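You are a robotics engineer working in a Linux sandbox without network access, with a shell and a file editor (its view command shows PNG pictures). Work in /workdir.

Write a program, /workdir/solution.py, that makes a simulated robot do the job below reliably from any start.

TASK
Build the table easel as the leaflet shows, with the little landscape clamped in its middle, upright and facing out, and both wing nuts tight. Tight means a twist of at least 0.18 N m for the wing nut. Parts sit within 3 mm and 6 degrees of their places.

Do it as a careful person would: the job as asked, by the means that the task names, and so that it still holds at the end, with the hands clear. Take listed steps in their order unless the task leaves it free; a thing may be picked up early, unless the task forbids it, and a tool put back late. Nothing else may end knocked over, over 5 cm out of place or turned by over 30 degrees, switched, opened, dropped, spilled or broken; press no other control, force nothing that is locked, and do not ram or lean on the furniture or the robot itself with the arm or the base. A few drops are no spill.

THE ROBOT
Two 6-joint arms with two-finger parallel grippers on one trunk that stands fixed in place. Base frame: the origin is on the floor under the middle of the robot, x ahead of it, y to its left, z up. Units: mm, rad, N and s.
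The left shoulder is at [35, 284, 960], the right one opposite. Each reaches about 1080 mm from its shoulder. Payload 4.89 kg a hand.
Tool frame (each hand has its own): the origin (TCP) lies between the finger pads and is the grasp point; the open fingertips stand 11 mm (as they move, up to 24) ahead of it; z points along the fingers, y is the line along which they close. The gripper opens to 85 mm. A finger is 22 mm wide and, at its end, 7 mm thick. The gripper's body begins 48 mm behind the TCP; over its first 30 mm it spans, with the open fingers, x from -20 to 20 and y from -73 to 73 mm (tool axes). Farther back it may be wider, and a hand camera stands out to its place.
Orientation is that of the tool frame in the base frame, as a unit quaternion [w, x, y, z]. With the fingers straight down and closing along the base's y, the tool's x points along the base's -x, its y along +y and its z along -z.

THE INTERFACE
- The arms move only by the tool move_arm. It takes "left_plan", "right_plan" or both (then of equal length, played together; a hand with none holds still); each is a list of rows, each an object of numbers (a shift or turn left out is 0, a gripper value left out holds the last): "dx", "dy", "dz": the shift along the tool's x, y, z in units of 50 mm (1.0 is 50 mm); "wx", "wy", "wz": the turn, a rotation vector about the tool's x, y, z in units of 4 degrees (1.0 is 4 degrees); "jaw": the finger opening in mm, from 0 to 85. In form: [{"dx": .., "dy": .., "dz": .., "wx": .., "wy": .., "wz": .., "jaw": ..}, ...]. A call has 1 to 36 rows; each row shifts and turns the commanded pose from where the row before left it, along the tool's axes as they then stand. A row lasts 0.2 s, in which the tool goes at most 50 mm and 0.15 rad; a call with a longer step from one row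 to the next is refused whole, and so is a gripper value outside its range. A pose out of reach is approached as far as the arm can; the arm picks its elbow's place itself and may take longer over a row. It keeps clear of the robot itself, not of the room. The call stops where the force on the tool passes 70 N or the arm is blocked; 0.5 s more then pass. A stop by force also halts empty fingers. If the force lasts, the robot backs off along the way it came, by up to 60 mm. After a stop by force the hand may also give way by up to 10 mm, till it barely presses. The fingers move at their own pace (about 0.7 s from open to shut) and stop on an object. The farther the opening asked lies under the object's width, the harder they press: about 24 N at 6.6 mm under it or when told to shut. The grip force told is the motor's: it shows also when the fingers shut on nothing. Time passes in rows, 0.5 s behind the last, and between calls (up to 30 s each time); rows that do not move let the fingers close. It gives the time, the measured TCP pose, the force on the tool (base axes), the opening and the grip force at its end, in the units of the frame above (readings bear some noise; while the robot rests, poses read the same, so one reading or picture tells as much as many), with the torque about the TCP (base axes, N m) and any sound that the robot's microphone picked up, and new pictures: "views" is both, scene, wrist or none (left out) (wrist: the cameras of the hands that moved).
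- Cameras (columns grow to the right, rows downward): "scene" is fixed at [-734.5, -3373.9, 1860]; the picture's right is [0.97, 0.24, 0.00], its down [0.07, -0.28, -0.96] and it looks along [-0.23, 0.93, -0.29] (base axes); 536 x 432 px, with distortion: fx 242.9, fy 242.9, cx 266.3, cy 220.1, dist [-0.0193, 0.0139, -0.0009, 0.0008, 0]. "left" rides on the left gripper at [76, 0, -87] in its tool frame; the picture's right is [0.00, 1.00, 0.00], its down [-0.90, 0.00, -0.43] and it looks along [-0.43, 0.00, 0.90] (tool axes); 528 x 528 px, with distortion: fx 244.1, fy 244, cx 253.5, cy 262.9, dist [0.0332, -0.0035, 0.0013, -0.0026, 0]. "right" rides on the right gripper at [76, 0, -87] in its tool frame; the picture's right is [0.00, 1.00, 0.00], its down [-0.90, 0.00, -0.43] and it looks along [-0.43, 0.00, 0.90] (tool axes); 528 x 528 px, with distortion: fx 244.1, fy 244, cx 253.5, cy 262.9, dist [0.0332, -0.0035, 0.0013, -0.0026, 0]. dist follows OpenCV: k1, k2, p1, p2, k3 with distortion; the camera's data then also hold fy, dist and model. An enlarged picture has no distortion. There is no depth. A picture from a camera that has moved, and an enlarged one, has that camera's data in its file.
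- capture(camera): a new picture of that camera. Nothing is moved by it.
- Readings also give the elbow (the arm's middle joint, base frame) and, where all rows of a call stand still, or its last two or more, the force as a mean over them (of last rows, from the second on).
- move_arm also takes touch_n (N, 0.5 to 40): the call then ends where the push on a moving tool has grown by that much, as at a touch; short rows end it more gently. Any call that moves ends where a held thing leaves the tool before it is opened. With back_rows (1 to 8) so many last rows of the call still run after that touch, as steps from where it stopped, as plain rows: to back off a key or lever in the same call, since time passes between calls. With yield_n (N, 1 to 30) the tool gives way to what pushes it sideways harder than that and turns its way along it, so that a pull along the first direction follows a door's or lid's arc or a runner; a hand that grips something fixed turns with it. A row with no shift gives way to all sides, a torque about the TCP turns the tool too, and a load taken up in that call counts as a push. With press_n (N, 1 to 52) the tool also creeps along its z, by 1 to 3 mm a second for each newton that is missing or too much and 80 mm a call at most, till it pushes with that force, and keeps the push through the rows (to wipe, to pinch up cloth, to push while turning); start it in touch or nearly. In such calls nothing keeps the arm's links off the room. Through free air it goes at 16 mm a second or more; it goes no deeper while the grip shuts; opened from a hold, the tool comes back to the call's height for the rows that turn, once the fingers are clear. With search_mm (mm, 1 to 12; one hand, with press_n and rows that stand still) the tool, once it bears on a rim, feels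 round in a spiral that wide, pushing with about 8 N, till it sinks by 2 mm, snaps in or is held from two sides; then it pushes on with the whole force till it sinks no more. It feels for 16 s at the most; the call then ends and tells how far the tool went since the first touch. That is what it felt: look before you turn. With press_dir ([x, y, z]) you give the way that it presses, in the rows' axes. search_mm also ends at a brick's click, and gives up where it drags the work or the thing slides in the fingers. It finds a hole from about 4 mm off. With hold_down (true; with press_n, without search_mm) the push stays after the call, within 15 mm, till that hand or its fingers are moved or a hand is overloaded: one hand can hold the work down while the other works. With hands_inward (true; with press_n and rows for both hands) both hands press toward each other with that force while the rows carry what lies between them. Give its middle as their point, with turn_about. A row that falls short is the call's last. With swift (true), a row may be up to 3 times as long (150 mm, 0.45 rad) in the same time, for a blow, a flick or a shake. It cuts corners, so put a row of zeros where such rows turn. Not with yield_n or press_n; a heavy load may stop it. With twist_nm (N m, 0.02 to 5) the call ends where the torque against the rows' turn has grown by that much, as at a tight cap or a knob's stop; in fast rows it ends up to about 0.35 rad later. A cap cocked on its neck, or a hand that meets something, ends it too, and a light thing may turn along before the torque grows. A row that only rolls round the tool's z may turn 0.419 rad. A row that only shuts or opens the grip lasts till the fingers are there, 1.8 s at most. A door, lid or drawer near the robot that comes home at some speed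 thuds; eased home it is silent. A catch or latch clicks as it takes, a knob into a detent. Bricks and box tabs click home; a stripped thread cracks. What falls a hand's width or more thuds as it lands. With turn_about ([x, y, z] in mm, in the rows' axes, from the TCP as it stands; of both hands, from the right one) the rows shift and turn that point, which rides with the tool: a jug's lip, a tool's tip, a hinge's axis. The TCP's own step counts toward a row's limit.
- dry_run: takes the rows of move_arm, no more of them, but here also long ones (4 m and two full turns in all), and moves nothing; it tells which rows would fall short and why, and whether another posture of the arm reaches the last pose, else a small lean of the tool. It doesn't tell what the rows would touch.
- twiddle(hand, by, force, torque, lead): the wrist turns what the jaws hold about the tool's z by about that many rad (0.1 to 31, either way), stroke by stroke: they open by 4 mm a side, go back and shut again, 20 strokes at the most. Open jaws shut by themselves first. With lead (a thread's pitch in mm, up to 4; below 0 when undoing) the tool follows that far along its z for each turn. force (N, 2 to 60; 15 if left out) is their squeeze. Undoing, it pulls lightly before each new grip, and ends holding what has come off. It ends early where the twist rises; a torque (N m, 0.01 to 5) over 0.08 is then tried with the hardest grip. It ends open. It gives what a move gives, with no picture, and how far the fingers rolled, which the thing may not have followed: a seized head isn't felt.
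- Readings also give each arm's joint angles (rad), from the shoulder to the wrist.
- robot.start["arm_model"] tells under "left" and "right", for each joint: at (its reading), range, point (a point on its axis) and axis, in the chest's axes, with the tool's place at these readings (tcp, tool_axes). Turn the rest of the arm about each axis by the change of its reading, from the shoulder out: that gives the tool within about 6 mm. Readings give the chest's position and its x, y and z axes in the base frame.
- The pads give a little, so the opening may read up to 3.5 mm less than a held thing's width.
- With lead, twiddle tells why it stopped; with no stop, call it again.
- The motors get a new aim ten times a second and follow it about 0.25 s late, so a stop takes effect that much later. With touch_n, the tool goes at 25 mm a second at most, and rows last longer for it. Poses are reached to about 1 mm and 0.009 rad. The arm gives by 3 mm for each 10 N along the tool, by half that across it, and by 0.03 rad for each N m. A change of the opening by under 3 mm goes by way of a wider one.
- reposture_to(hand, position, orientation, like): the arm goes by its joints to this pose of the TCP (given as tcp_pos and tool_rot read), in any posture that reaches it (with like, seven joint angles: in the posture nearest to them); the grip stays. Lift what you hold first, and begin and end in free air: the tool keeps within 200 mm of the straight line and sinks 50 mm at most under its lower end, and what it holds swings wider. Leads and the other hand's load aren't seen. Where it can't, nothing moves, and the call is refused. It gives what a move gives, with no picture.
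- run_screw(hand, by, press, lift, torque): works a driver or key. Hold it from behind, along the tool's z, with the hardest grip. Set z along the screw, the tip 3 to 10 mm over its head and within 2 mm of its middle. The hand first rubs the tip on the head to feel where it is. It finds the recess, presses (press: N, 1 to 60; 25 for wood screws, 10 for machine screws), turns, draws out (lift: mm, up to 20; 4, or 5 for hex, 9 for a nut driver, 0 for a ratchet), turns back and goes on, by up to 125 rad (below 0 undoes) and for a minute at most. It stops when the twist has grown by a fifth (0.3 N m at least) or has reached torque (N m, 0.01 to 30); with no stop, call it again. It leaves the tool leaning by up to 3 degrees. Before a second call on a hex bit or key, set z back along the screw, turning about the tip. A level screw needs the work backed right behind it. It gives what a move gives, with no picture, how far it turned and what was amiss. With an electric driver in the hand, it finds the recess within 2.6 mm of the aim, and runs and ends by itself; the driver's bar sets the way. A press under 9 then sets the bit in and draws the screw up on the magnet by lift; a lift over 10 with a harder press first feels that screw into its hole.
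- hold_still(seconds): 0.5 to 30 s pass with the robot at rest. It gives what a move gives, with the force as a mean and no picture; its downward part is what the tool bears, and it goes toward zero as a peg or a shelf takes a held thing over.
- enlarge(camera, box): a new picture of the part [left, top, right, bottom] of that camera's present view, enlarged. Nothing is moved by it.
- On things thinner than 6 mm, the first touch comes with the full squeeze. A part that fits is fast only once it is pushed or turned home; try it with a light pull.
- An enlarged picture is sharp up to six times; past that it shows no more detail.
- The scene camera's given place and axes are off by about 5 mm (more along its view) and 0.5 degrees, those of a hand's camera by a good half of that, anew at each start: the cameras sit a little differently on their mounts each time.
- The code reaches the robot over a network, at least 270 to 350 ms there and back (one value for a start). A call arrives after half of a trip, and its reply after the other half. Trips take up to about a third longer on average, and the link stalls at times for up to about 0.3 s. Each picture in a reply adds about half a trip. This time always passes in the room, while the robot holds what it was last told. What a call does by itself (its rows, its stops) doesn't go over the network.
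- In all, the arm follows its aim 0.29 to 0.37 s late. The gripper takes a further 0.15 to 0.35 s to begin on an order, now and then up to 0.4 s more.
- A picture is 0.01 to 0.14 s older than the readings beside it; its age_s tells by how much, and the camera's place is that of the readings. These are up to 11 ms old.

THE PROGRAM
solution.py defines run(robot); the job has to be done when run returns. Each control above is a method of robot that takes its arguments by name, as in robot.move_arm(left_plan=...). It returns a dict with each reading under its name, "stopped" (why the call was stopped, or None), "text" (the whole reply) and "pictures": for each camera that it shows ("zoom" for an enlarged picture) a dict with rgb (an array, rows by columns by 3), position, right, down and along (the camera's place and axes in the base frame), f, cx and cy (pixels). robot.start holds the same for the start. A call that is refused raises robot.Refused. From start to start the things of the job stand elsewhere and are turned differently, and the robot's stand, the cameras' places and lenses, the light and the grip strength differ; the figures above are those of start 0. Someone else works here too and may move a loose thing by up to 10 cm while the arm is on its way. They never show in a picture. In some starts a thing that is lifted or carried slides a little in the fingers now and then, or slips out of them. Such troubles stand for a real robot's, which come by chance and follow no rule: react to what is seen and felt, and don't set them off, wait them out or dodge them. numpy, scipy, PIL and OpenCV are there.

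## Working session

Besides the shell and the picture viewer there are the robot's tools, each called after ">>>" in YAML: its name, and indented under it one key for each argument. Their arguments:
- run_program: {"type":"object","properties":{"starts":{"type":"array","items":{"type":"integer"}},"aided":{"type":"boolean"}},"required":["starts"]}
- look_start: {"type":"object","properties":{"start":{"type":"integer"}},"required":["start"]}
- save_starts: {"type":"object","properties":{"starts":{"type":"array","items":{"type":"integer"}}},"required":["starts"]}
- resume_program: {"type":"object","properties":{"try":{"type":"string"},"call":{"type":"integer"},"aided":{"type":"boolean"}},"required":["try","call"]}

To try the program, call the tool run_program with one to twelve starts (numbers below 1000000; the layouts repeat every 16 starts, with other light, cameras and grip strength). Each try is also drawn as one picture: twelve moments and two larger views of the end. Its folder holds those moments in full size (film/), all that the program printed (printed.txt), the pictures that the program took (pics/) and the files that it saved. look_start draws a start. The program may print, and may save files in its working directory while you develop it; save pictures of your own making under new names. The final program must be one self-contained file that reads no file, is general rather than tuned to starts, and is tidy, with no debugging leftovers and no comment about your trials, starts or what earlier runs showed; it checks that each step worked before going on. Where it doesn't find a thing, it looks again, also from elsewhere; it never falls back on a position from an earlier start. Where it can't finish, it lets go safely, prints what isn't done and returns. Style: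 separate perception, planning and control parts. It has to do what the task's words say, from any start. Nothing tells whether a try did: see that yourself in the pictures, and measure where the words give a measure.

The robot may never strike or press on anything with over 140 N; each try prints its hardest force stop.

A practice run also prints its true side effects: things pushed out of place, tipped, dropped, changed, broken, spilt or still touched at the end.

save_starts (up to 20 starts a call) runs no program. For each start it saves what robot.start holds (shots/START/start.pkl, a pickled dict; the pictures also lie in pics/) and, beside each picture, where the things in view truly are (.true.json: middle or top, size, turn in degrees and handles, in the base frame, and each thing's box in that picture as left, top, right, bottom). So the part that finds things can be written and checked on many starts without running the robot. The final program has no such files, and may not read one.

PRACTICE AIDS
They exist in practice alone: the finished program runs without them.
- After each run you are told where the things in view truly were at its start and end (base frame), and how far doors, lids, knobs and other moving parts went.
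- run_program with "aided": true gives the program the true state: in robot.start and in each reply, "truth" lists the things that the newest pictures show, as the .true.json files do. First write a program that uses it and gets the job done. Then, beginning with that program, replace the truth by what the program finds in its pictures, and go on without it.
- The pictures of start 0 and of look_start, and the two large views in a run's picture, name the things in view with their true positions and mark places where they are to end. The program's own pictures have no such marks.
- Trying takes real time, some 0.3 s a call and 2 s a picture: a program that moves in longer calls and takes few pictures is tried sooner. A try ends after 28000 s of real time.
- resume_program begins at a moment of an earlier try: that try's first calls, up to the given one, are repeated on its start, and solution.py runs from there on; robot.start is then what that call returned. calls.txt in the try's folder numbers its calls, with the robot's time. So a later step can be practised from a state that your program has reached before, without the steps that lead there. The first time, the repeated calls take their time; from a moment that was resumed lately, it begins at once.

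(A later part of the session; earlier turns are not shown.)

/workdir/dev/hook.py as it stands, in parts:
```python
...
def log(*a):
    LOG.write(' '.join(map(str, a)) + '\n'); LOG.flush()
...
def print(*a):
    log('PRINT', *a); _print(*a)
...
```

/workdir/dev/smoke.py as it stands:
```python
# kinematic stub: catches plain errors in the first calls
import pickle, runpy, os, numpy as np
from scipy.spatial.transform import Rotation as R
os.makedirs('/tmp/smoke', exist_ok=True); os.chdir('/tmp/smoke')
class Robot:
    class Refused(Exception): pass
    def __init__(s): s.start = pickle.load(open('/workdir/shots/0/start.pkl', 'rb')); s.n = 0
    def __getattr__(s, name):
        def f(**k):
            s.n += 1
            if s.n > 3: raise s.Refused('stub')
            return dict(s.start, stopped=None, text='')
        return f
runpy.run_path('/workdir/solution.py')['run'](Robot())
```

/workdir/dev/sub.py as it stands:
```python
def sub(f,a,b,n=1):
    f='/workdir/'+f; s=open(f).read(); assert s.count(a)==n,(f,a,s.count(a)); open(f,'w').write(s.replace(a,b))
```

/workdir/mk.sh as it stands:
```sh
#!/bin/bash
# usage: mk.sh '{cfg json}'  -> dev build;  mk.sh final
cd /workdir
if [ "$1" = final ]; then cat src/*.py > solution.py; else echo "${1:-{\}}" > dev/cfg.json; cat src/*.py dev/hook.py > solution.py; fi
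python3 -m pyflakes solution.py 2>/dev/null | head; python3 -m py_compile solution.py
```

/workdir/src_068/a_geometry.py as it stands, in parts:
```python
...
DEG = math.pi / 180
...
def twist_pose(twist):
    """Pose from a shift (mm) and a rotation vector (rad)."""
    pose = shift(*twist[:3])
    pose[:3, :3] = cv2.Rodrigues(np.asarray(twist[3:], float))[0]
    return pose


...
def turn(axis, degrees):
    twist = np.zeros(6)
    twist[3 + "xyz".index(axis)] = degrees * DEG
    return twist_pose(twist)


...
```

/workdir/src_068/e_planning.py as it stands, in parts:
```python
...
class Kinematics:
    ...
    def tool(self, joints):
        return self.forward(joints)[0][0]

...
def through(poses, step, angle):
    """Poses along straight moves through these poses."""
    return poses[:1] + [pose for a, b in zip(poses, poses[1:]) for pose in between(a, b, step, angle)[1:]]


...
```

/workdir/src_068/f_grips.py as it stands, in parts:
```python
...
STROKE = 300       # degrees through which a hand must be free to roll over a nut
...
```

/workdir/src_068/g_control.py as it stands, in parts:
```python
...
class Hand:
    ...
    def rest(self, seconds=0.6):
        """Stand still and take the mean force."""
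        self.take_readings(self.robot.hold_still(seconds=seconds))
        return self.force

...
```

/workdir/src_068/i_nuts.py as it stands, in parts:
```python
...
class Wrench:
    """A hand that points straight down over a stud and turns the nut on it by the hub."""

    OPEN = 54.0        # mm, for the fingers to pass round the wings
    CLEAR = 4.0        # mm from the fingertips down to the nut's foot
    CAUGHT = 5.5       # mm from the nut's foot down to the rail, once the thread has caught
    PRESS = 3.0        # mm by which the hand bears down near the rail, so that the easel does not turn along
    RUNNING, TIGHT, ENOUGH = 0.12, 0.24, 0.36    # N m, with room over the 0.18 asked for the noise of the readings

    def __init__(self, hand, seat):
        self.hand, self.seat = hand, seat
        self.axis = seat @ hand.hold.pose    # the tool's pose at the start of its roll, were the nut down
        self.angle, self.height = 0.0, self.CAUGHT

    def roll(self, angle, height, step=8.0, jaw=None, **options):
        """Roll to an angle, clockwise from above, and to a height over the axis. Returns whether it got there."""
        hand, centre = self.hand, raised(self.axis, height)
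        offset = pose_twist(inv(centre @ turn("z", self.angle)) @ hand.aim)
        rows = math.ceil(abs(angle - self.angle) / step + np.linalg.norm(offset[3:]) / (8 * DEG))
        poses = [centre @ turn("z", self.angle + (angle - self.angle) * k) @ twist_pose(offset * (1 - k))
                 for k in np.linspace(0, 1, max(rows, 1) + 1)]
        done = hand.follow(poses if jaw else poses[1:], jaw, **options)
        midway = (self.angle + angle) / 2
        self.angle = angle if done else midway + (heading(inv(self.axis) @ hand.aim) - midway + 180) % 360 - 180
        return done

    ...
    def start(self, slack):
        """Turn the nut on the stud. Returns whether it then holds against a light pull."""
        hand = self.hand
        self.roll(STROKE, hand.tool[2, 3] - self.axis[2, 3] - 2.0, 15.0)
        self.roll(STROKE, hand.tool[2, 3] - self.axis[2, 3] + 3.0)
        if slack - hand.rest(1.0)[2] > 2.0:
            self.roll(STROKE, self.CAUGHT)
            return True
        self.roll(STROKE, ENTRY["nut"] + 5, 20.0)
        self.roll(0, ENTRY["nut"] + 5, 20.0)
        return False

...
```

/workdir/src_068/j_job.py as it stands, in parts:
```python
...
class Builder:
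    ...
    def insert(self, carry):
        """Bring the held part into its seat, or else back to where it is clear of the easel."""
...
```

```bash
cd /workdir && sed -n 274,421p /tmp/l308.txt | cut -c1-135 | grep -v EXTRA
```

```text
> insert
 #162 t431 R 25} tcp [722.4 112. 1035.7] F [-1.6 0.7 0.1] T [2. -1. -1.] gap 24.0 
 fit rail moved [-0.7 -0.2 -0.1 -0. 0.3 -0. ] agree 0.96 vs truth [0.4 0.3 1.4] yaw 0.1 tilt 0.3/0
 fit base moved [0.1 -0.1 -0.1 0. 0. 0.1] agree 0.85 vs truth [-0.4 -0.7 1.2] yaw -0.1 tilt 0.0/0
 fit clamp moved [0.1 0.1 -0. -0.1 -0. 0. ] agree 0.94 vs truth [0.4 -0.5 1.4] yaw -0.1 tilt 0.3/2
 fit clamp moved [0.1 -0. -0.1 -0.1 -0. 0. ] agree 0.93 vs truth [0.4 -0.6 1.3] yaw -0.1 tilt 0.2/2
 fit upright moved [-0. -0. -0. -0. 0.1 0. ] agree 0.74 vs truth [-0.1 0.3 -0.1] yaw -0.1 tilt 0.4/0
 fit upright moved [-0. -0. 0. 0.1 -0. 0. ] agree 0.00 vs truth [0.7 -0.6 -0.1] yaw -0.1 tilt 0.2/0
 #165 t434 R 3} tcp [736.4 92.1 1023.7] F [0. 1. 0.] T [1. 0. -3.] gap 24.0 
> enter
 #166 t436 R 10, touch_n: 3.0} tcp [737.8 91.6 1020.1] F [-0.1 0.2 1.2] T [0. -5. -2.] gap 24.0 row8: TOUCH 
> withdraw
 #167 t438 R 2} tcp [737.8 91.8 1025.9] F [-0.1 0.8 -0.3] T [-1. 2. 2.] gap 24.0 
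 #168 t439 hold_still {seconds: 0.6} tcp [737.8 91.8 1025.9] F [-0.3 0.2 -0.4] T [-2. -2. -2.] gap 24.0 
 #169 t441 R 5} tcp [723. 111.5 1034.9] F [0.3 -0.7 0.2] T [-2. 0. -2.] gap 24.0 
 fit rail moved [-0.1 -0. -0.1 -0. 0. -0. ] agree 0.95 vs truth [-0.3 0.2 0.7] yaw 0.2 tilt 0.3/0
 fit base moved [0.1 -0.1 -0.1 0. 0. -0. ] agree 0.86 vs truth [-0.5 -0.7 1.1] yaw -0.1 tilt 0.0/0
 fit clamp moved [-0. -0.1 -0. -0. -0. 0. ] agree 0.95 vs truth [0.2 -0.4 0.3] yaw -0.0 tilt 0.3/2
 fit clamp moved [0. -0.1 -0. -0.1 -0. 0. ] agree 0.94 vs truth [0.3 -0.5 0.3] yaw -0.0 tilt 0.2/2
 fit upright moved [-0. -0. 0. -0. 0.1 0. ] agree 0.81 vs truth [-0.1 0.3 -0.1] yaw -0.0 tilt 0.4/0
 fit upright moved [-0. -0. -0. 0.1 -0. 0. ] agree 0.00 vs truth [0.5 -0.5 -0.1] yaw -0.1 tilt 0.2/0
 #172 t444 R 3} tcp [737.6 91.7 1025.5] F [0.2 0.6 -0.2] T [1. 2. 0.] gap 24.0 
> enter
 #173 t446 R 10, touch_n: 3.0} tcp [737.8 91.6 1020.5] F [0.2 0.5 0.7] T [1. -6. 0.] gap 24.0 row8: TOUCH 
> withdraw
 #174 t448 R 2} tcp [737.6 92.4 1025.2] F [0.7 -0.5 -0.8] T [-1. 3. 0.] gap 24.0 
 #175 t449 hold_still {seconds: 0.6} tcp [737.6 92.4 1025.2] F [0.4 0.3 -0.2] T [-4. -2. 1.] gap 24.0 
 #176 t451 R 5} tcp [723.1 110.8 1033.5] F [-0.3 0.2 -0.1] T [0. -1. -4.] gap 24.0 
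 fit rail moved [-0. 0.1 0.1 0. 0. -0. ] agree 0.98 vs truth [-0.1 -0.4 0.9] yaw -0.0 tilt 0.3/0
 fit base moved [-0. 0.2 -0. 0. 0. 0. ] agree 0.87 vs truth [-0.4 -0.9 1.1] yaw -0.1 tilt 0.0/0
 fit clamp moved [-0.1 -0. 0. -0. -0. -0. ] agree 0.95 vs truth [0.4 -0.5 1.3] yaw -0.0 tilt 0.4/2
 fit clamp moved [-0. -0.1 -0. -0. -0. 0. ] agree 0.94 vs truth [0.5 -0.6 1.3] yaw -0.0 tilt 0.3/2
 fit upright moved [-0. -0. 0. -0.1 0.2 0. ] agree 0.77 vs truth [0.1 0.2 -0.1] yaw -0.1 tilt 0.4/0
 fit upright moved [-0. -0. 0. 0.1 -0. 0. ] agree 0.00 vs truth [0.6 -0.6 -0.1] yaw -0.1 tilt 0.2/0
 #179 t454 R 3} tcp [736.8 92.9 1026.3] F [-0.1 -0.1 -0.8] T [-3. 2. 0.] gap 24.0 
> enter
 #180 t457 R 11, touch_n: 3.0} tcp [736.6 95.1 1014.6] F [0.2 -0.1 -0.3] T [-3. -4. 0.] gap 24.0 
> lower
 #181 t459 R 5, touch_n: 8.0} tcp [737.8 94.2 1003.8] F [-0.3 -0.3 -1.3] T [3. -5. -3.] gap 24.0 
 #182 t462 R 10, touch_n: 5.0} tcp [737.5 93.8 999. ] F [-0.8 0.1 1. ] T [0. -4. -3.] gap 24.0 row10: TOUCH 
> leave
 #183 t464 R 1} [40.0] tcp [737.6 93.8 999. ] F [-0.2 0.1 0.1] T [2. -2. -3.] gap 39.6 
 #184 t466 R 6} tcp [727.5 86.8 1041. ] F [0.1 0.6 0.4] T [2. 1. 0.] gap 39.6 
 fit base moved [-0.1 0.3 -0.1 0. 0. -0. ] agree 0.84 vs truth [-0. -1. 1.1] yaw -0.1 tilt 0.0/0
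 fit base moved [-0.1 0.4 -0.1 0. 0. -0. ] agree 0.84 vs truth [-0. -1.1 1.1] yaw -0.1 tilt 0.0/0
 fit rail moved [0.6 -0.2 -0.1 0. 0. 0. ] agree 0.91 vs truth [-0.1 -0.4 0.6] yaw -0.0 tilt 0.0/0
 fit rail moved [-0.1 -0.5 -0. 0. 0. 0.1] agree 0.91 vs truth [-0.1 -0.5 0.7] yaw -0.0 tilt 0.3/0
 fit rail moved [0.6 -0.2 -0.2 0. 0. 0. ] agree 0.91 vs truth [-0. -0.4 0.5] yaw -0.0 tilt 0.0/0
 fit rail moved [0.5 -0.2 -0.2 0. 0. 0. ] agree 0.91 vs truth [-0. -0.4 0.5] yaw -0.0 tilt 0.0/0
 OFF rail [-0.2 -1.9 -0.1]
 truth base [743.0, 96.0, 741.0] yaw -142.0 tilt 0 foot 720.0
 truth rail [742.0, 97.0, 978.0] yaw 38.0 tilt 0 foot 971.0
STATE 185
> mount nut
< next_carry cpu 2 nut right cost 0.5 slant 0 open 31.0 lean 0 
> approach nut
 #186 t474 R 18} tcp [684.5 -289.9 790.1] F [0. -0.6 -0.2] T [0. -3. 1.] gap 39.6 
 #187 t475 R 1} [31.0] tcp [684.5 -289.7 790.1] F [0.2 -0.7 0. ] T [2. -4. -1.] gap 30.7 
 fit nut moved [0.6 0.2 0. 0. 0. 0.9] agree 0.85 vs truth [0.2 0.4 1.3] yaw -0.2 tilt 0.0/0
> grasp nut
 #189 t477 R 1} tcp [684.6 -289.7 781.3] F [-0.6 0.1 -0.5] T [-4. 2. -1.] gap 30.7 
 #190 t480 R 9, touch_n: 5.0} tcp [685.3 -293.1 745.4] F [0.2 0.2 -0.2] T [1. 0. 0.] gap 30.7 
 #191 t481 R 1} [0.0] tcp [685.3 -293.1 745.8] F [1.2 0.7 -0.2] T [0. 1. -1.] gap 14.9 
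 #192 t483 R 5} tcp [685.2 -293.4 785.6] F [0.7 -0.1 -0.1] T [1. 3. 1.] gap 14.9 
> insert
 #193 t492 R 36} tcp [713.2 48.4 1087. ] F [-0.3 0.8 0.7] T [4. 1. 0.] gap 14.9 
 #194 t493 R 4} tcp [700.3 59.4 1055.7] F [-1.2 -0.3 -0.5] T [-1. -1. -3.] gap 14.9 
 fit nut moved [-0.1 0.1 0.3 0. 0.1 -0.5] agree 0.92 vs truth [0.4 1. 1.4] yaw -0.8 tilt 0.4/0
 fit base moved [-0.8 -1. -0. 0. 0. 0.1] agree 0.82 vs truth [-0. 0.3 1. ] yaw 0.0 tilt 0.0/0
 fit base moved [-0.9 -1.3 -0. 0. 0. 0. ] agree 0.81 vs truth [-0.1 0.5 1. ] yaw -0.1 tilt 0.0/0
 fit rail moved [0.3 0. 0.1 0. -0. -0. ] agree 0.74 vs truth [-0.3 0.8 0.7] yaw 0.0 tilt 0.0/0
 fit rail moved [0.1 -0.5 0.1 -0. 0. 0. ] agree 0.72 vs truth [-0.2 0.7 0.7] yaw 0.0 tilt 0.3/0
 fit stud moved [0.4 0.1 0. 0. 0. -0. ] agree 0.69
 #197 t496 R 4} tcp [698.2 63.2 1023.2] F [0.7 0.8 0.2] T [0. -2. 1.] gap 14.9 
 #198 t498 hold_still {seconds: 1.0} tcp [698.4 63.1 1023. ] F [0.4 -0.3 -0.4] T [0. -1. 2.] gap 14.9 
 #199 t499 R 1} tcp [698.4 63.1 1023.1] F [-0.1 -0.6 -1. ] T [-2. -2. -1.] gap 14.9 
 #200 t502 R 11, touch_n: 2.0} tcp [698.6 64.1 1016.7] F [-0.6 -0.5 -0.2] T [-2. -1. 2.] gap 14.9 row8: TOUCH 
 #201 t507 R 21} tcp [698.3 64.4 1015.7] F [1.1 -0.8 2.1] T [2. -25. 6.] gap 14.9 
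 #202 t508 R 1} tcp [698.7 63.7 1015.7] F [0.7 0.5 -1.3] T [2. -7. -8.] gap 14.9 
 #203 t510 hold_still {seconds: 1.0} tcp [698.9 63.6 1015.7] F [0. -0.5 -1.8] T [4. -1. -1.] gap 14.9 
 #204 t511 R 1} tcp [698. 64.2 1021.3] F [0.3 0.6 -5.2] T [0. -5. -1.] gap 14.9 
 #205 t515 R 15} tcp [698.1 64.6 1022.6] F [0. -0.1 -1. ] T [2. 1. -2.] gap 14.9 
 #206 t516 R 1} tcp [698.1 64.2 1025.6] F [0.3 0. -0.1] T [-3. -1. -6.] gap 14.9 
 #207 t517 R 1} tcp [696.9 63.7 1023.5] F [-0.9 -0.4 -0.7] T [0. 1. 0.] gap 14.9 
 #208 t520 R 11, touch_n: 2.0} tcp [698. 63.5 1016.8] F [0. 0.4 -0.5] T [-3. 0. 0.] gap 14.9 row9: TOUCH 
 #209 t521 R 1} tcp [698. 63.6 1020.7] F [-0.5 0.3 -0.4] T [2. -3. 4.] gap 14.9 
 #210 t522 R 1} tcp [698. 64.7 1022.3] F [0.5 -0.3 -0.3] T [1. 1. -1.] gap 14.9 
 #211 t524 R 10, touch_n: 2.0} tcp [699. 64.3 1017.1] F [0.7 -0.4 -2.9] T [-1. -5. -3.] gap 14.9 row7: TOUCH 
 #212 t526 R 1} tcp [699.1 64.3 1021.9] F [-0.1 -0.1 -0.8] T [1. 2. -1.] gap 14.9 
 #213 t527 R 1} tcp [699.5 62.5 1024. ] F [-0.4 0.2 0.1] T [0. -3. 1.] gap 14.9 
 #214 t529 R 11, touch_n: 2.0} tcp [699.3 63.3 1017.4] F [0.2 0.1 -3.6] T [-1. -1. -2.] gap 14.9 row8: TOUCH 
 #215 t530 R 1} tcp [699.7 61.9 1022.1] F [-0.2 0.2 -0.8] T [-1. -1. -1.] gap 14.9 
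 #216 t531 R 1} tcp [697.3 64.2 1022.8] F [0.6 -0.6 -0.9] T [1. -5. -1.] gap 14.9 
 #217 t534 R 11, touch_n: 2.0} tcp [695.7 64.3 1018.9] F [-0.5 -0.6 -0.2] T [4. 2. -5.] gap 14.9 row8: TOUCH 
 #218 t535 R 1} tcp [696.8 63.6 1021. ] F [0.4 0.5 0. ] T [2. 2. -2.] gap 14.9 
 #219 t536 R 1} tcp [699.9 65.4 1022.1] F [0.9 0.1 0.3] T [1. 0. -2.] gap 14.9 
 #220 t538 R 10, touch_n: 2.0} tcp [699.7 65. 1018.8] F [-0.6 -0.9 0.9] T [2. 0. -3.] gap 14.9 row7: TOUCH 
 #221 t540 R 1} tcp [699.5 64.9 1021.7] F [-0.1 0.6 0. ] T [-3. 0. -2.] gap 14.9 
 #222 t541 R 1} tcp [697.8 62.2 1022.5] F [0.6 0.6 -0.6] T [-2. 2. 4.] gap 14.9 
 #223 t543 R 11, touch_n: 2.0} tcp [698. 62.5 1016.8] F [-0.2 -0.2 0.3] T [-5. 1. 1.] gap 14.9 row8: TOUCH 
 #224 t544 R 1} tcp [698.8 62.8 1020.1] F [-0.8 0.5 0.4] T [-1. -2. 0.] gap 14.9 
 #225 t546 R 1} tcp [697.3 66.8 1021.5] F [0.2 -0.3 -0.9] T [2. -2. 0.] gap 14.9 
 #226 t548 R 10, touch_n: 2.0} tcp [697.9 65.7 1018.7] F [0.4 -1. -0.4] T [2. 0. 2.] gap 14.9 row7: TOUCH 
 #227 t549 R 1} tcp [696.7 65.4 1021.9] F [-0.2 0. 0. ] T [1. 1. -3.] gap 14.9 
 #228 t550 R 1} tcp [699.3 63. 1022.7] F [-0.7 0.1 -0.2] T [-2. 3. 0.] gap 14.9 
 #229 t552 R 11, touch_n: 2.0} tcp [700.1 64.3 1018.8] F [-0.6 -0.3 -0.2] T [-2. 2. 2.] gap 14.9 row7: TOUCH 
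 #230 t553 R 1} tcp [701.1 64.3 1021.4] F [-0.2 0. -0.2] T [1. 1. -2.] gap 14.9 
 #231 t554 R 1} tcp [696.9 63.3 1022.5] F [0.2 0.1 -0.6] T [-3. -5. 0.] gap 14.9 
 #232 t557 R 11, touch_n: 2.0} tcp [697. 62.7 1016.7] F [0.2 0.3 0.1] T [0. -3. -2.] gap 14.9 row10: TOUCH 
 #233 t558 R 1} tcp [696. 62.4 1020.3] F [1.1 0.9 -0.2] T [-1. 0. -3.] gap 14.9 
 #234 t560 R 1} tcp [698.9 65.1 1021.8] F [0.1 -0.4 -0.4] T [0. 0. 3.] gap 14.9 
 #235 t562 R 10, touch_n: 2.0} tcp [699.6 66.6 1018.5] F [-0.2 0.2 0.6] T [-4. -1. -1.] gap 14.9 row7: TOUCH 
 #236 t563 R 1} tcp [699.2 66.4 1021.9] F [0.3 1. -0.2] T [0. -1. -3.] gap 14.9 
 #237 t564 R 1} tcp [699.2 62.5 1021.8] F [-0.3 -0.1 -0.8] T [-1. 2. 0.] gap 14.9 
 #238 t566 R 10, touch_n: 2.0} tcp [699.2 61.8 1018.7] F [-0.1 -0.6 0.3] T [5. -1. 1.] gap 14.9 row7: TOUCH 
 #239 t568 R 1} tcp [699.2 60.9 1021.5] F [0.2 0.3 -0.1] T [-2. -2. -1.] gap 14.9 
 #240 t569 R 1} tcp [697.2 65.6 1021.9] F [-0.3 0.3 0.1] T [0. -2. -1.] gap 14.9 
 #241 t571 R 10, touch_n: 2.0} tcp [696. 65.6 1018.9] F [-0.1 -0.2 0.8] T [1. 1. 2.] gap 14.9 row6: TOUCH 
 #242 t573 R 6} tcp [698.9 63.1 1054.3] F [0.3 0. -0.6] T [-2. -1. 1.] gap 14.9 
 fit nut moved [-0.4 0.1 0.2 0. 0.5 0.6] agree 0.87 vs truth [0.2 0.7 1.3] yaw -0.3 tilt 0.6/0
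 fit base moved [0.1 -0.3 -0. 0. 0. -0.2] agree 0.84 vs truth [0.7 0.5 1. ] yaw -0.1 tilt 0.0/0
 fit base moved [0. -0.4 -0. 0. 0. -0.2] agree 0.83 vs truth [0.7 0.6 1. ] yaw -0.2 tilt 0.0/0
 fit rail moved [0.1 -0.1 0. 0. 0. 0.3] agree 0.90 vs truth [0.3 1. 0.7] yaw 0.2 tilt 0.0/0
 fit rail moved [0.2 -0.7 0. -0. 0. 0.3] agree 0.89 vs truth [0.4 0.9 0.7] yaw 0.2 tilt 0.3/0
 fit stud moved [0.7 0.1 0. 0. 0. 0. ] agree 0.70
 #245 t576 R 4} tcp [697.2 63.8 1024.2] F [0.8 -0.5 -0.5] T [-2. 1. -2.] gap 14.9 
 #246 t578 hold_still {seconds: 1.0} tcp [697.2 63.8 1024.1] F [-0.3 0.4 0. ] T [1. -3. -1.] gap 14.9 
 #247 t579 R 1} tcp [697.8 64.1 1021.9] F [0.1 0.5 -1.2] T [-3. -1. 6.] gap 14.9 
 #248 t581 R 10, touch_n: 2.0} tcp [697.4 64.9 1018.9] F [0.1 0.4 1.3] T [3. -2. -3.] gap 14.9 row6: TOUCH 
 #249 t586 R 21} tcp [698.9 64.8 1018.8] F [0.9 0. 4.8] T [-5. 0. 0.] gap 14.9 
 #250 t587 R 1} tcp [698.7 64.7 1021. ] F [0.6 -0.5 -0.6] T [-1. -2. -2.] gap 14.9 
 #251 t589 hold_still {seconds: 1.0} tcp [698.7 64.8 1021.2] F [-0.2 -0.6 1. ] T [1. 2. -3.] gap 14.9 
 #252 t590 R 1} tcp [698.1 63.9 1023.4] F [1.1 0. -0.4] T [-2. 1. -1.] gap 14.9 
 #253 t594 R 16} tcp [697.1 63.8 1023.5] F [-0.1 0.2 -0.4] T [1. 0. 2.] gap 14.9 
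 #254 t596 R 1} tcp [697.5 64.1 1026.5] F [0. 0.3 -0.5] T [0. -1. 0.] gap 14.9 
 #255 t597 R 1} tcp [697.4 64.2 1021.7] F [1.1 0.2 0.3] T [-2. 2. -1.] gap 14.9 
 #256 t599 R 10, touch_n: 2.0} tcp [696.6 63.9 1016.9] F [0.9 0. -0.9] T [-3. -1. -1.] gap 14.9 row7: TOUCH 
 #257 t604 R 21} tcp [697. 64.1 1015.8] F [1.1 -1.5 3.5] T [-3. -20. -1.] gap 14.9 
 #258 t605 R 1} tcp [697.4 64.8 1016.7] F [0.2 -0.8 -4.2] T [-8. -16. 0.] gap 14.9 
 #259 t607 hold_still {seconds: 1.0} tcp [697.4 64.7 1017.6] F [0.2 -0.5 -3.9] T [-5. -3. -3.] gap 14.9 
 #260 t608 R 1} tcp [697.5 65. 1016.2] F [-0.9 -0.7 -1.4] T [-2. -3. 0.] gap 14.9 
> fasten
```

```bash
cd /workdir && cat > dev/probe_roll.py <<'EOF'
r = robot.r
def ok(row):
    try:
        r.move_arm(right_plan=[row]); r.move_arm(right_plan=[{k: -v / 4 for k, v in row.items()}] * 4)
        return True
    except r.Refused as e:
        return False
for key, unit_, vals in (("dx", 50, (0.5, 0.7, 0.9, 1.1, 1.5, 2.1, 3, 6)), ("dz", 50, (0.7, 1.1, 2.1, 6)), ("wx", 4, (0.1, 0.2, 0.3, 0.5, 0.7, 1.2, 2.5))):
    print(key, [(v, ok({"wz": -22.5 / 4, key: v / unit_})) for v in vals])
print("wz", [(v, ok({"wz": -v / 4})) for v in (23, 23.9, 24.2)])
EOF
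./mk.sh '{"script":"/workdir/dev/probe_roll.py"}'
```

```text
(no output)
```

>>> run_program:
  starts: [291]
  aided: true

```text
start 291: the program ran to its end; ended at 51 s after 38 calls; force stops 0; side effects: none; picture: runs/069_start291/film.png
truly, at the start (base frame, mm): easel base middle [541.0, -512.0, 741.0], turned 94.0 degrees; easel upright middle [406.0, -341.0, 727.0], turned -90.0 degrees; easel upright middle [364.0, -264.0, 727.0], turned -87.0 degrees; dark easel ledge middle [341.0, -492.0, 735.0], turned -100.0 degrees; little landscape middle [547.0, -777.0, 791.0], turned -72.0 degrees; pale easel clamp middle [437.0, -741.0, 732.0], turned -93.0 degrees; head rail middle [311.0, -695.0, 727.0], turned 86.0 degrees; wing nut middle [248.0, -798.0, 729.0], turned 80.0 degrees; wing nut middle [371.0, -705.0, 729.0], turned 122.0 degrees; brass thumb nut middle [289.0, -936.0, 735.0], turned -90.0 degrees; brass thumb nut middle [289.0, -883.0, 735.0], turned -90.0 degrees; fibre washer middle [289.0, -988.0, 739.0], turned -90.0 degrees; orange oil study middle [386.0, -978.0, 776.0], turned -90.0 degrees; fittings board middle [289.0, -963.0, 728.0], turned -90.0 degrees; fibre washer middle [289.0, -1038.0, 739.0], turned -90.0 degrees; green oil study middle [422.0, -978.0, 776.0], turned -90.0 degrees
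truly, at the end (base frame, mm): easel base middle [541.0, -512.0, 741.0], turned 94.0 degrees; easel upright middle [406.0, -341.0, 727.0], turned -90.0 degrees; easel upright middle [364.0, -264.0, 727.0], turned -87.0 degrees; dark easel ledge middle [341.0, -492.0, 735.0], turned -100.0 degrees; little landscape middle [547.0, -777.0, 791.0], turned -72.0 degrees; pale easel clamp middle [437.0, -741.0, 732.0], turned -93.0 degrees; head rail middle [311.0, -695.0, 727.0], turned 86.0 degrees; wing nut middle [248.0, -798.0, 729.0], turned 80.0 degrees; wing nut middle [371.0, -705.0, 729.0], turned 122.0 degrees; brass thumb nut middle [289.0, -936.0, 735.0], turned -90.0 degrees; brass thumb nut middle [289.0, -883.0, 735.0], turned -90.0 degrees; fibre washer middle [289.0, -988.0, 739.0], turned -90.0 degrees; orange oil study middle [386.0, -978.0, 776.0], turned -90.0 degrees; fittings board middle [289.0, -963.0, 728.0], turned -90.0 degrees; fibre washer middle [289.0, -1038.0, 739.0], turned -90.0 degrees; green oil study middle [422.0, -978.0, 776.0], turned -90.0 degrees
dx [(0.5, True), (0.7, True), (0.9, True), (1.1, True), (1.5, True), (2.1, False), (3, False), (6, False)]
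dz [(0.7, True), (1.1, True), (2.1, False), (6, False)]
wx [(0.1, True), (0.2, True), (0.3, True), (0.5, True), (0.7, True), (1.2, True), (2.5, True)]
wz [(23, True), (23.9, True), (24.2, False)]
calls 0 cpu 1 real 17
```

```bash
cd /workdir && cat > /tmp/p.py <<'EOF'
import sys; sys.path.insert(0,'/workdir/dev')
from sub import sub
f='src/i_nuts.py'
sub(f,'''        rows = math.ceil(abs(angle - self.angle) / step + np.linalg.norm(offset[3:]) / (8 * DEG))
        poses = [centre @ turn("z", self.angle + (angle - self.angle) * k) @ twist_pose(offset * (1 - k))
                 for k in np.linspace(0, 1, max(rows, 1) + 1)]
''','''        poses = [centre @ turn("z", self.angle + (angle - self.angle) * k) @ twist_pose(offset * (1 - k))
                 for k in np.linspace(0, 1, max(1, math.ceil(abs(angle - self.angle) / step)) + 1)]
        poses = through(poses, *self.ROW)
''')
sub(f,'''    PRESS = 3.0 ''','''    ROW = 1.8, 23.0    # mm and degrees up to which a row counts as a plain roll
    PRESS = 3.0 ''')
sub(f,'''        self.roll(STROKE, hand.tool[2, 3] - self.axis[2, 3] + 3.0)
        if slack - hand.rest(1.0)[2] > 2.0:
            self.roll(STROKE, self.CAUGHT)
            return True
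''','''        height = hand.tool[2, 3] - self.axis[2, 3]
        for pull in (3.0, 5.0):
            self.roll(STROKE, height + pull)
            if slack - hand.rest(1.0)[2] > 2.0:
                self.roll(STROKE, self.CAUGHT)
                return True
''')
EOF
python3 /tmp/p.py; cat src/i_nuts.py; grep -n "ENTRY =\|HOVER =" src/*.py; grep -n "hand.line(\|\.follow(\|\.feel(" src/*.py | grep -v i_nuts | cut -c1-150
```

```text
# ======================================================================================
# Control, part 3: turning a wing nut onto its stud.
# ======================================================================================

class Wrench:
    """A hand that points straight down over a stud and turns the nut on it by the hub."""

    OPEN = 54.0        # mm, for the fingers to pass round the wings
    CLEAR = 4.0        # mm from the fingertips down to the nut's foot
    CAUGHT = 5.5       # mm from the nut's foot down to the rail, once the thread has caught
    ROW = 1.8, 23.0    # mm and degrees up to which a row counts as a plain roll
    PRESS = 3.0        # mm by which the hand bears down near the rail, so that the easel does not turn along
    RUNNING, TIGHT, ENOUGH = 0.12, 0.24, 0.36    # N m, with room over the 0.18 asked for the noise of the readings

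    def __init__(self, hand, seat):
        self.hand, self.seat = hand, seat
        self.axis = seat @ hand.hold.pose    # the tool's pose at the start of its roll, were the nut down
        self.angle, self.height = 0.0, self.CAUGHT

    def roll(self, angle, height, step=8.0, jaw=None, **options):
        """Roll to an angle, clockwise from above, and to a height over the axis. Returns whether it got there."""
        hand, centre = self.hand, raised(self.axis, height)
        offset = pose_twist(inv(centre @ turn("z", self.angle)) @ hand.aim)
        poses = [centre @ turn("z", self.angle + (angle - self.angle) * k) @ twist_pose(offset * (1 - k))
                 for k in np.linspace(0, 1, max(1, math.ceil(abs(angle - self.angle) / step)) + 1)]
        poses = through(poses, *self.ROW)
        done = hand.follow(poses if jaw else poses[1:], jaw, **options)
        midway = (self.angle + angle) / 2
        self.angle = angle if done else midway + (heading(inv(self.axis) @ hand.aim) - midway + 180) % 360 - 180
        return done

    def tap(self):
        """Come down on the stud. Returns the tool's height at the touch."""
        self.hand.line(raised(self.axis, ENTRY["nut"] + 4))
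        self.hand.feel(raised(self.axis, ENTRY["nut"] - 6), 2.0, 1.0)
        return self.hand.tool[2, 3]

    def seek(self, tip):
        """Tap around in a spiral. Returns whether the nut came down lower than it does on the stud's tip."""
        centre = self.axis
        for k in range(1, 13):
            self.hand.line(raised(self.hand.aim, 3.0))
            self.axis = centre @ shift(*apply(turn("z", 137.5 * k), (0.8 * math.sqrt(k), 0, 0)))
            if tip - 3.3 < self.tap() < tip - 0.8:
                return True
        return False

    def catch(self):
        """Start the nut on its thread, feeling around for the stud if need be. Returns whether it has caught."""
        slack = self.hand.rest(1.0)[2]
        tip = self.tap()
        return self.start(slack) or self.seek(tip) and self.start(slack)

    def start(self, slack):
        """Turn the nut on the stud. Returns whether it then holds against a light pull."""
        hand = self.hand
        self.roll(STROKE, hand.tool[2, 3] - self.axis[2, 3] - 2.0, 15.0)
        height = hand.tool[2, 3] - self.axis[2, 3]
        for pull in (3.0, 5.0):
            self.roll(STROKE, height + pull)
            if slack - hand.rest(1.0)[2] > 2.0:
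                self.roll(STROKE, self.CAUGHT)
                return True
        self.roll(STROKE, ENTRY["nut"] + 5, 20.0)
        self.roll(0, ENTRY["nut"] + 5, 20.0)
        return False

    def make_room(self):
        """Near the end of the wrist's roll, go back by half a turn and grip anew."""
        if self.angle <= STROKE - 40:
            return
        self.roll(self.angle - 180, self.height, 22.5, self.OPEN)
        for deeper in (0.0, 1.0, 2.0):
            self.roll(self.angle, self.height - deeper)
            if HUB - 3.5 < self.hand.grip(0.0) < HUB + 8:
                return
            self.hand.grip(self.OPEN)
        raise Trouble("the nut is not on its stud")

    def run_down(self):
        """Turn on to the end of the roll, slowly near the rail. Returns whether the twist rose on the way."""
        self.make_room()
        start, end = self.angle, max(self.height - THREAD_PITCH / 2, 0)
        if self.height < 1.2:
            self.roll(start, self.height - self.PRESS)
            done = self.roll(STROKE, end - self.PRESS, twist_nm=0.2)
        else:
            done = self.roll(STROKE, end, 22.5, twist_nm=0.2)
        self.height = max(self.height - THREAD_PITCH * (self.angle - start) / 360, 0)
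        return not done

    def draw_tight(self):
        """Turn on in small steps while the twist grows. Returns the twist at the end."""
        twists = [0.0]
        for _ in range(8):
            self.make_room()
            self.roll(self.angle + 5, self.height - self.PRESS, 2.5)
            twists.append(self.hand.torque[2])
            if twists[-1] < self.RUNNING or len(twists) > 2 and twists[-1] > self.ENOUGH:
                break
        return np.mean(twists[-2:])

    def tighten(self):
        """Run a nut that has caught down its stud, and draw it tight."""
        self.axis[:3, 3] = self.seat[:3, 3] + (self.CLEAR + fingertip_reach(HUB)) * UP
        if not any(self.run_down() and self.draw_tight() > self.TIGHT for _ in range(26)):
            raise Trouble("the nut does not get tight")
src/f_grips.py:23:ENTRY = {"upright": BASE_TOP - MORTISE_FLOOR, "ledge": STUD_Z - LEDGE_Z, "canvas": LEDGE_TOP - GROOVE_FLOOR,
src/f_grips.py:27:HOVER = collections.defaultdict(lambda: 5.0, canvas=16.0)    # how far over that height it is lined up with its seat
src/g_control.py:107:        return self.follow(between(self.aim, goal, step, angle)[1:], **options)
src/g_control.py:118:        return self.follow(list(self.arm.forward(even)[0]))
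src/g_control.py:127:        self.follow([self.aim], jaw=opening)
src/j_job.py:42:        hand.line(between(before, tool, 9.0, 180)[1])
src/j_job.py:43:        reached = hand.feel(tool, 5.0, 4.0) < 4.0
src/j_job.py:47:                hand.line(raised(hand.aim, rise), 6.0)
src/j_job.py:51:            hand.line(before, 8.0)
src/j_job.py:63:        hand.line(self.chooser.retreat(planner, thing, hand.aim, hand.hold.opening)[1], 8.0)
src/j_job.py:76:            hand.line(over, 8.0)
src/j_job.py:77:            if hand.feel(beside, 4.0, 4.0) > 3.0:
src/j_job.py:109:        hand.line(raised(hand.aim, LIFT), 8.0)
src/j_job.py:120:        if hand.feel(raised(carry.goal, 5) @ hand.hold.pose, 3.0, 5.0) > 2.5 and seen:
src/j_job.py:122:            hand.line(raised(carry.goal, LIFT) @ hand.hold.pose, 8.0)
src/j_job.py:124:        hand.feel(raised(carry.goal, -8) @ hand.hold.pose, 2.5, 1.0)
src/j_job.py:148:            return hand.follow(through(tools, 1.1, 2.0)[1:], touch_n=3.0) and hand.force[2] < 3
src/j_job.py:149:        deeper = 4.0 - hand.feel(raised(tools[1], -4.0), 2.0, 0.7)
src/j_job.py:151:        return hand.follow(through(tools, 2.5, 2.0), touch_n=10.0) and hand.force[2] < 3
src/j_job.py:158:                hand.feel(raised(tool, 4), 8.0, 3.0)
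src/j_job.py:160:                hand.feel(raised(tool, -5), 5.0, 1.0)
src/j_job.py:168:            hand.line(raised(goal, (hand.tool @ hand.held)[2, 3] - goal[2, 3] + 3) @ hand.hold.pose, 3.0, 2.0)
src/j_job.py:176:        drawn = hand.line(clear, 5.0) if depth < 5 else hand.feel(clear, 4.0, 3.0) < 3
src/j_job.py:179:        hand.feel(raised(tool, -5), 12.0, 2.0)
src/j_job.py:193:            hand.line(tools[1], 10.0)
src/j_job.py:201:            hand.line(tools[0], 6.0, 3.0)
src/j_job.py:221:                hand.line(raised(hand.aim, 3.0))
src/j_job.py:222:                hand.line(raised(goal, max(off[2], 0) + 3.0) @ hand.hold.pose, 3.0)
src/j_job.py:232:            hand.line(raised(hand.aim, STANDOFF), 8.0)
src/j_job.py:291:            hand.feel(raised(hand.aim, self.scene.table - hand.tool[2, 3]), 3.0, 5.0)
```

```bash
cd /workdir && grep -n -i "nut" src/f_grips.py | cut -c1-170; ./lg.sh 067_start291 | sed -n 1,22p | cut -c1-150
```

```text
24:         "clamp": STUD_Z - SEATS["clamp"][0][2, 3], "rail": STUD_Z - RAIL_Z, "nut": STUD_Z - RAIL_Z - RAIL_TOP}
26:             "nut": (0, 0, 36)}
29:STROKE = 300       # degrees through which a hand must be free to roll over a nut
58:def nut_grips():
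59:    """Grips on a nut's hub, roughly along its wings, and on the tips of its wings."""
73:    "nut": nut_grips(),
110:            offsets = (0,) if kind == "nut" else length * np.array([-0.38, -0.13, 0.13, 0.38])
127:def nut_flips():
128:    """A toppled nut is pinched at its wing tips, and let go on its side or so that it falls onto its foot."""
130:    for rest, tilt in itertools.product(TOPPLED["nut"], (15, 28, 90)):
131:        release = resting("nut", turn("x", tilt - lean(rest)) @ rest)
160:FLIPS = {"nut": nut_flips(), "canvas": canvas_flips(), **{kind: bar_flips(kind) for kind in ("ledge", "clamp", "rail")}}
230:    yaws = {"upright": (0, 180), "rail": (0, 180), "nut": range(0, 360, 30)}.get(kind, (0,))
273:        if thing.kind == "nut":
STATE 222
> mount nut
< next_carry cpu 0 nut right cost 0.0 slant 0 open 31.0 lean 0 
> approach nut
 #223 t616 R 23} tcp [246.3 -799.2 790.7] F [0. 0.3 0.4] T [0. 4. 3.] gap 53.8 
 #224 t617 R 1} [31.0] tcp [246.4 -799.1 790.7] F [-0.9 0.9 -0.4] T [4. -2. 0.] gap 31.0 
 EXTRA {4.99 times; it has an f, cx and cy of its own: }
 fit nut moved [-0.3 -0. 0. 0. 0. -0.8] agree 0.91 vs truth [0.8 0.1 0.7] yaw -0.1 tilt 0.0/0
> grasp nut
 #226 t619 R 1} tcp [247.2 -798.4 781.5] F [-0.8 -0.6 0.2] T [-2. 2. 0.] gap 31.0 
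 #227 t622 R 9, touch_n: 5.0} tcp [249.9 -795.9 746.4] F [-0.5 -0.4 -0.7] T [1. 4. -2.] gap 31.0 
 #228 t624 R 1} [0.0] tcp [249.8 -795.9 746.3] F [1.1 -0.2 0. ] T [1. -1. 2.] gap 14.4 
 #229 t626 R 6} tcp [248.8 -794.8 787.6] F [-0.1 -0.5 0.2] T [2. -1. -1.] gap 14.4 
> insert
 #230 t634 R 36} tcp [504.6 -684. 998.6] F [0.5 -0.7 -0.4] T [0. -1. 2.] gap 14.4 
 #231 t638 R 16} tcp [547.6 -564.5 1057.7] F [-0.4 -0.2 -0.5] T [0. 0. -3.] gap 14.4 
 EXTRA {2.75 times; it has an f, cx and cy of its own: }
 fit nut moved [-0.5 -0.5 0.5 -0.1 -0.3 0.1] agree 0.90 vs truth [0.1 0.9 0.6] yaw 0.2 tilt 0.2/0
 fit base moved [1.1 -0.9 -0.1 0. 0. -1.6] agree 0.69 vs truth [3. 0.7 0.5] yaw 0.6 tilt 0.0/0
 fit base moved [0.7 -3.2 -0. 0. 0. -1.7] agree 0.90 vs truth [0.7 0.9 0.6] yaw 0.5 tilt 0.0/0
 fit rail moved [-0.7 0.5 0. 0. -0. -0. ] agree 0.81 vs truth [-0.2 0.2 0.3] yaw 0.4 tilt 0.2/0
 fit rail moved [-0.5 -0.9 0.1 0. -0. -0.5] agree 0.82 vs truth [0.3 0.2 0.3] yaw -0.1 tilt 0.3/0
```

```bash
cd /workdir; python3 - <<'EOF'
import glob,re,numpy as np
rows=[]
for f in sorted(glob.glob('runs/0[56][0-9]_start*/log.txt')):
    L=open(f).read().split('\n')
    i=0; inn=False
    for j,l in enumerate(L):
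        if 'fit stud' in l and not inn: inn=True; holds=0; first=None; j0=j
        if inn and 'hold_still' in l: holds+=1
        if inn and first is None and 'TOUCH' in l: first=np.array(re.search(r'tcp \[([^\]]*)\]',l).group(1).split(),float)
        if inn and l.startswith('> fasten'):
            inn=False
            P=[np.array(re.search(r'tcp \[([^\]]*)\]',x).group(1).split(),float) for x in L[j+3:j+25] if 'tcp [' in x]
            if first is not None and len(P)>10: rows.append((f[5:18],holds,np.linalg.norm((np.median(P,0)-first)[:2])))
h=np.array([r[1] for r in rows]); d=np.array([r[2] for r in rows])
print(len(rows), np.bincount(h))
for lo,hi in ((0,1),(1,2),(2,3),(3,4),(4,20)):
    m=(d>=lo)&(d<hi); print(lo,hi,m.sum(),(h[m]>2).sum())
print([r for r in rows if r[1]>3])
EOF
```

```text
138 [  0   0 132   5   0   1]
0 1 68 0
1 2 52 3
2 3 13 2
3 4 4 0
4 20 1 1
[('068_start308/', 5, np.float64(1.2854960132182434))]
```

```bash
cd /workdir && ./mk.sh final && python3 dev/smoke.py | tail -3; awk 'length>120' solution.py | wc -l; wc -l solution.py; grep -n -i "truth\|pickle\|open(\|debug\|TODO\|start [0-9]" solution.py; python3 -m pyflakes solution.py 2>&1 | head; sed -n 1,40p solution.py
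```

```text
the left arm was short of its aim
stub
Not done: 2 x upright not mounted; 1 x ledge not mounted; 1 x canvas not mounted; 1 x clamp not mounted; 1 x rail not mounted; 2 x nut not mounted
0
2882 solution.py
python3.13: No module named pyflakes
import collections
import functools
import itertools
import math

import cv2
import numpy as np
from numpy.linalg import inv
from scipy import ndimage
from scipy.spatial import ConvexHull, cKDTree
from scipy.spatial.transform import Rotation

# ======================================================================================
# Geometry. Poses are 4 x 4 matrices, lengths are in mm, angles in degrees unless noted.
# ======================================================================================

UP = np.array([0.0, 0.0, 1.0])
DEG = math.pi / 180


def shift(x=0.0, y=0.0, z=0.0):
    pose = np.eye(4)
    pose[:3, 3] = x, y, z
    return pose


def raised(pose, height):
    return shift(z=height) @ pose


def twist_pose(twist):
    """Pose from a shift (mm) and a rotation vector (rad)."""
    pose = shift(*twist[:3])
    pose[:3, :3] = cv2.Rodrigues(np.asarray(twist[3:], float))[0]
    return pose


def pose_twist(pose):
    return np.r_[pose[:3, 3], Rotation.from_matrix(pose[:3, :3]).as_rotvec()]
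```

```bash
cd /workdir && grep -c "dev hook" solution.py; cp solution.py solution_070.py; rm -rf src_070; cp -r src src_070; ls runs | tail -2
```

```text
0
068_start311
069_start291
```

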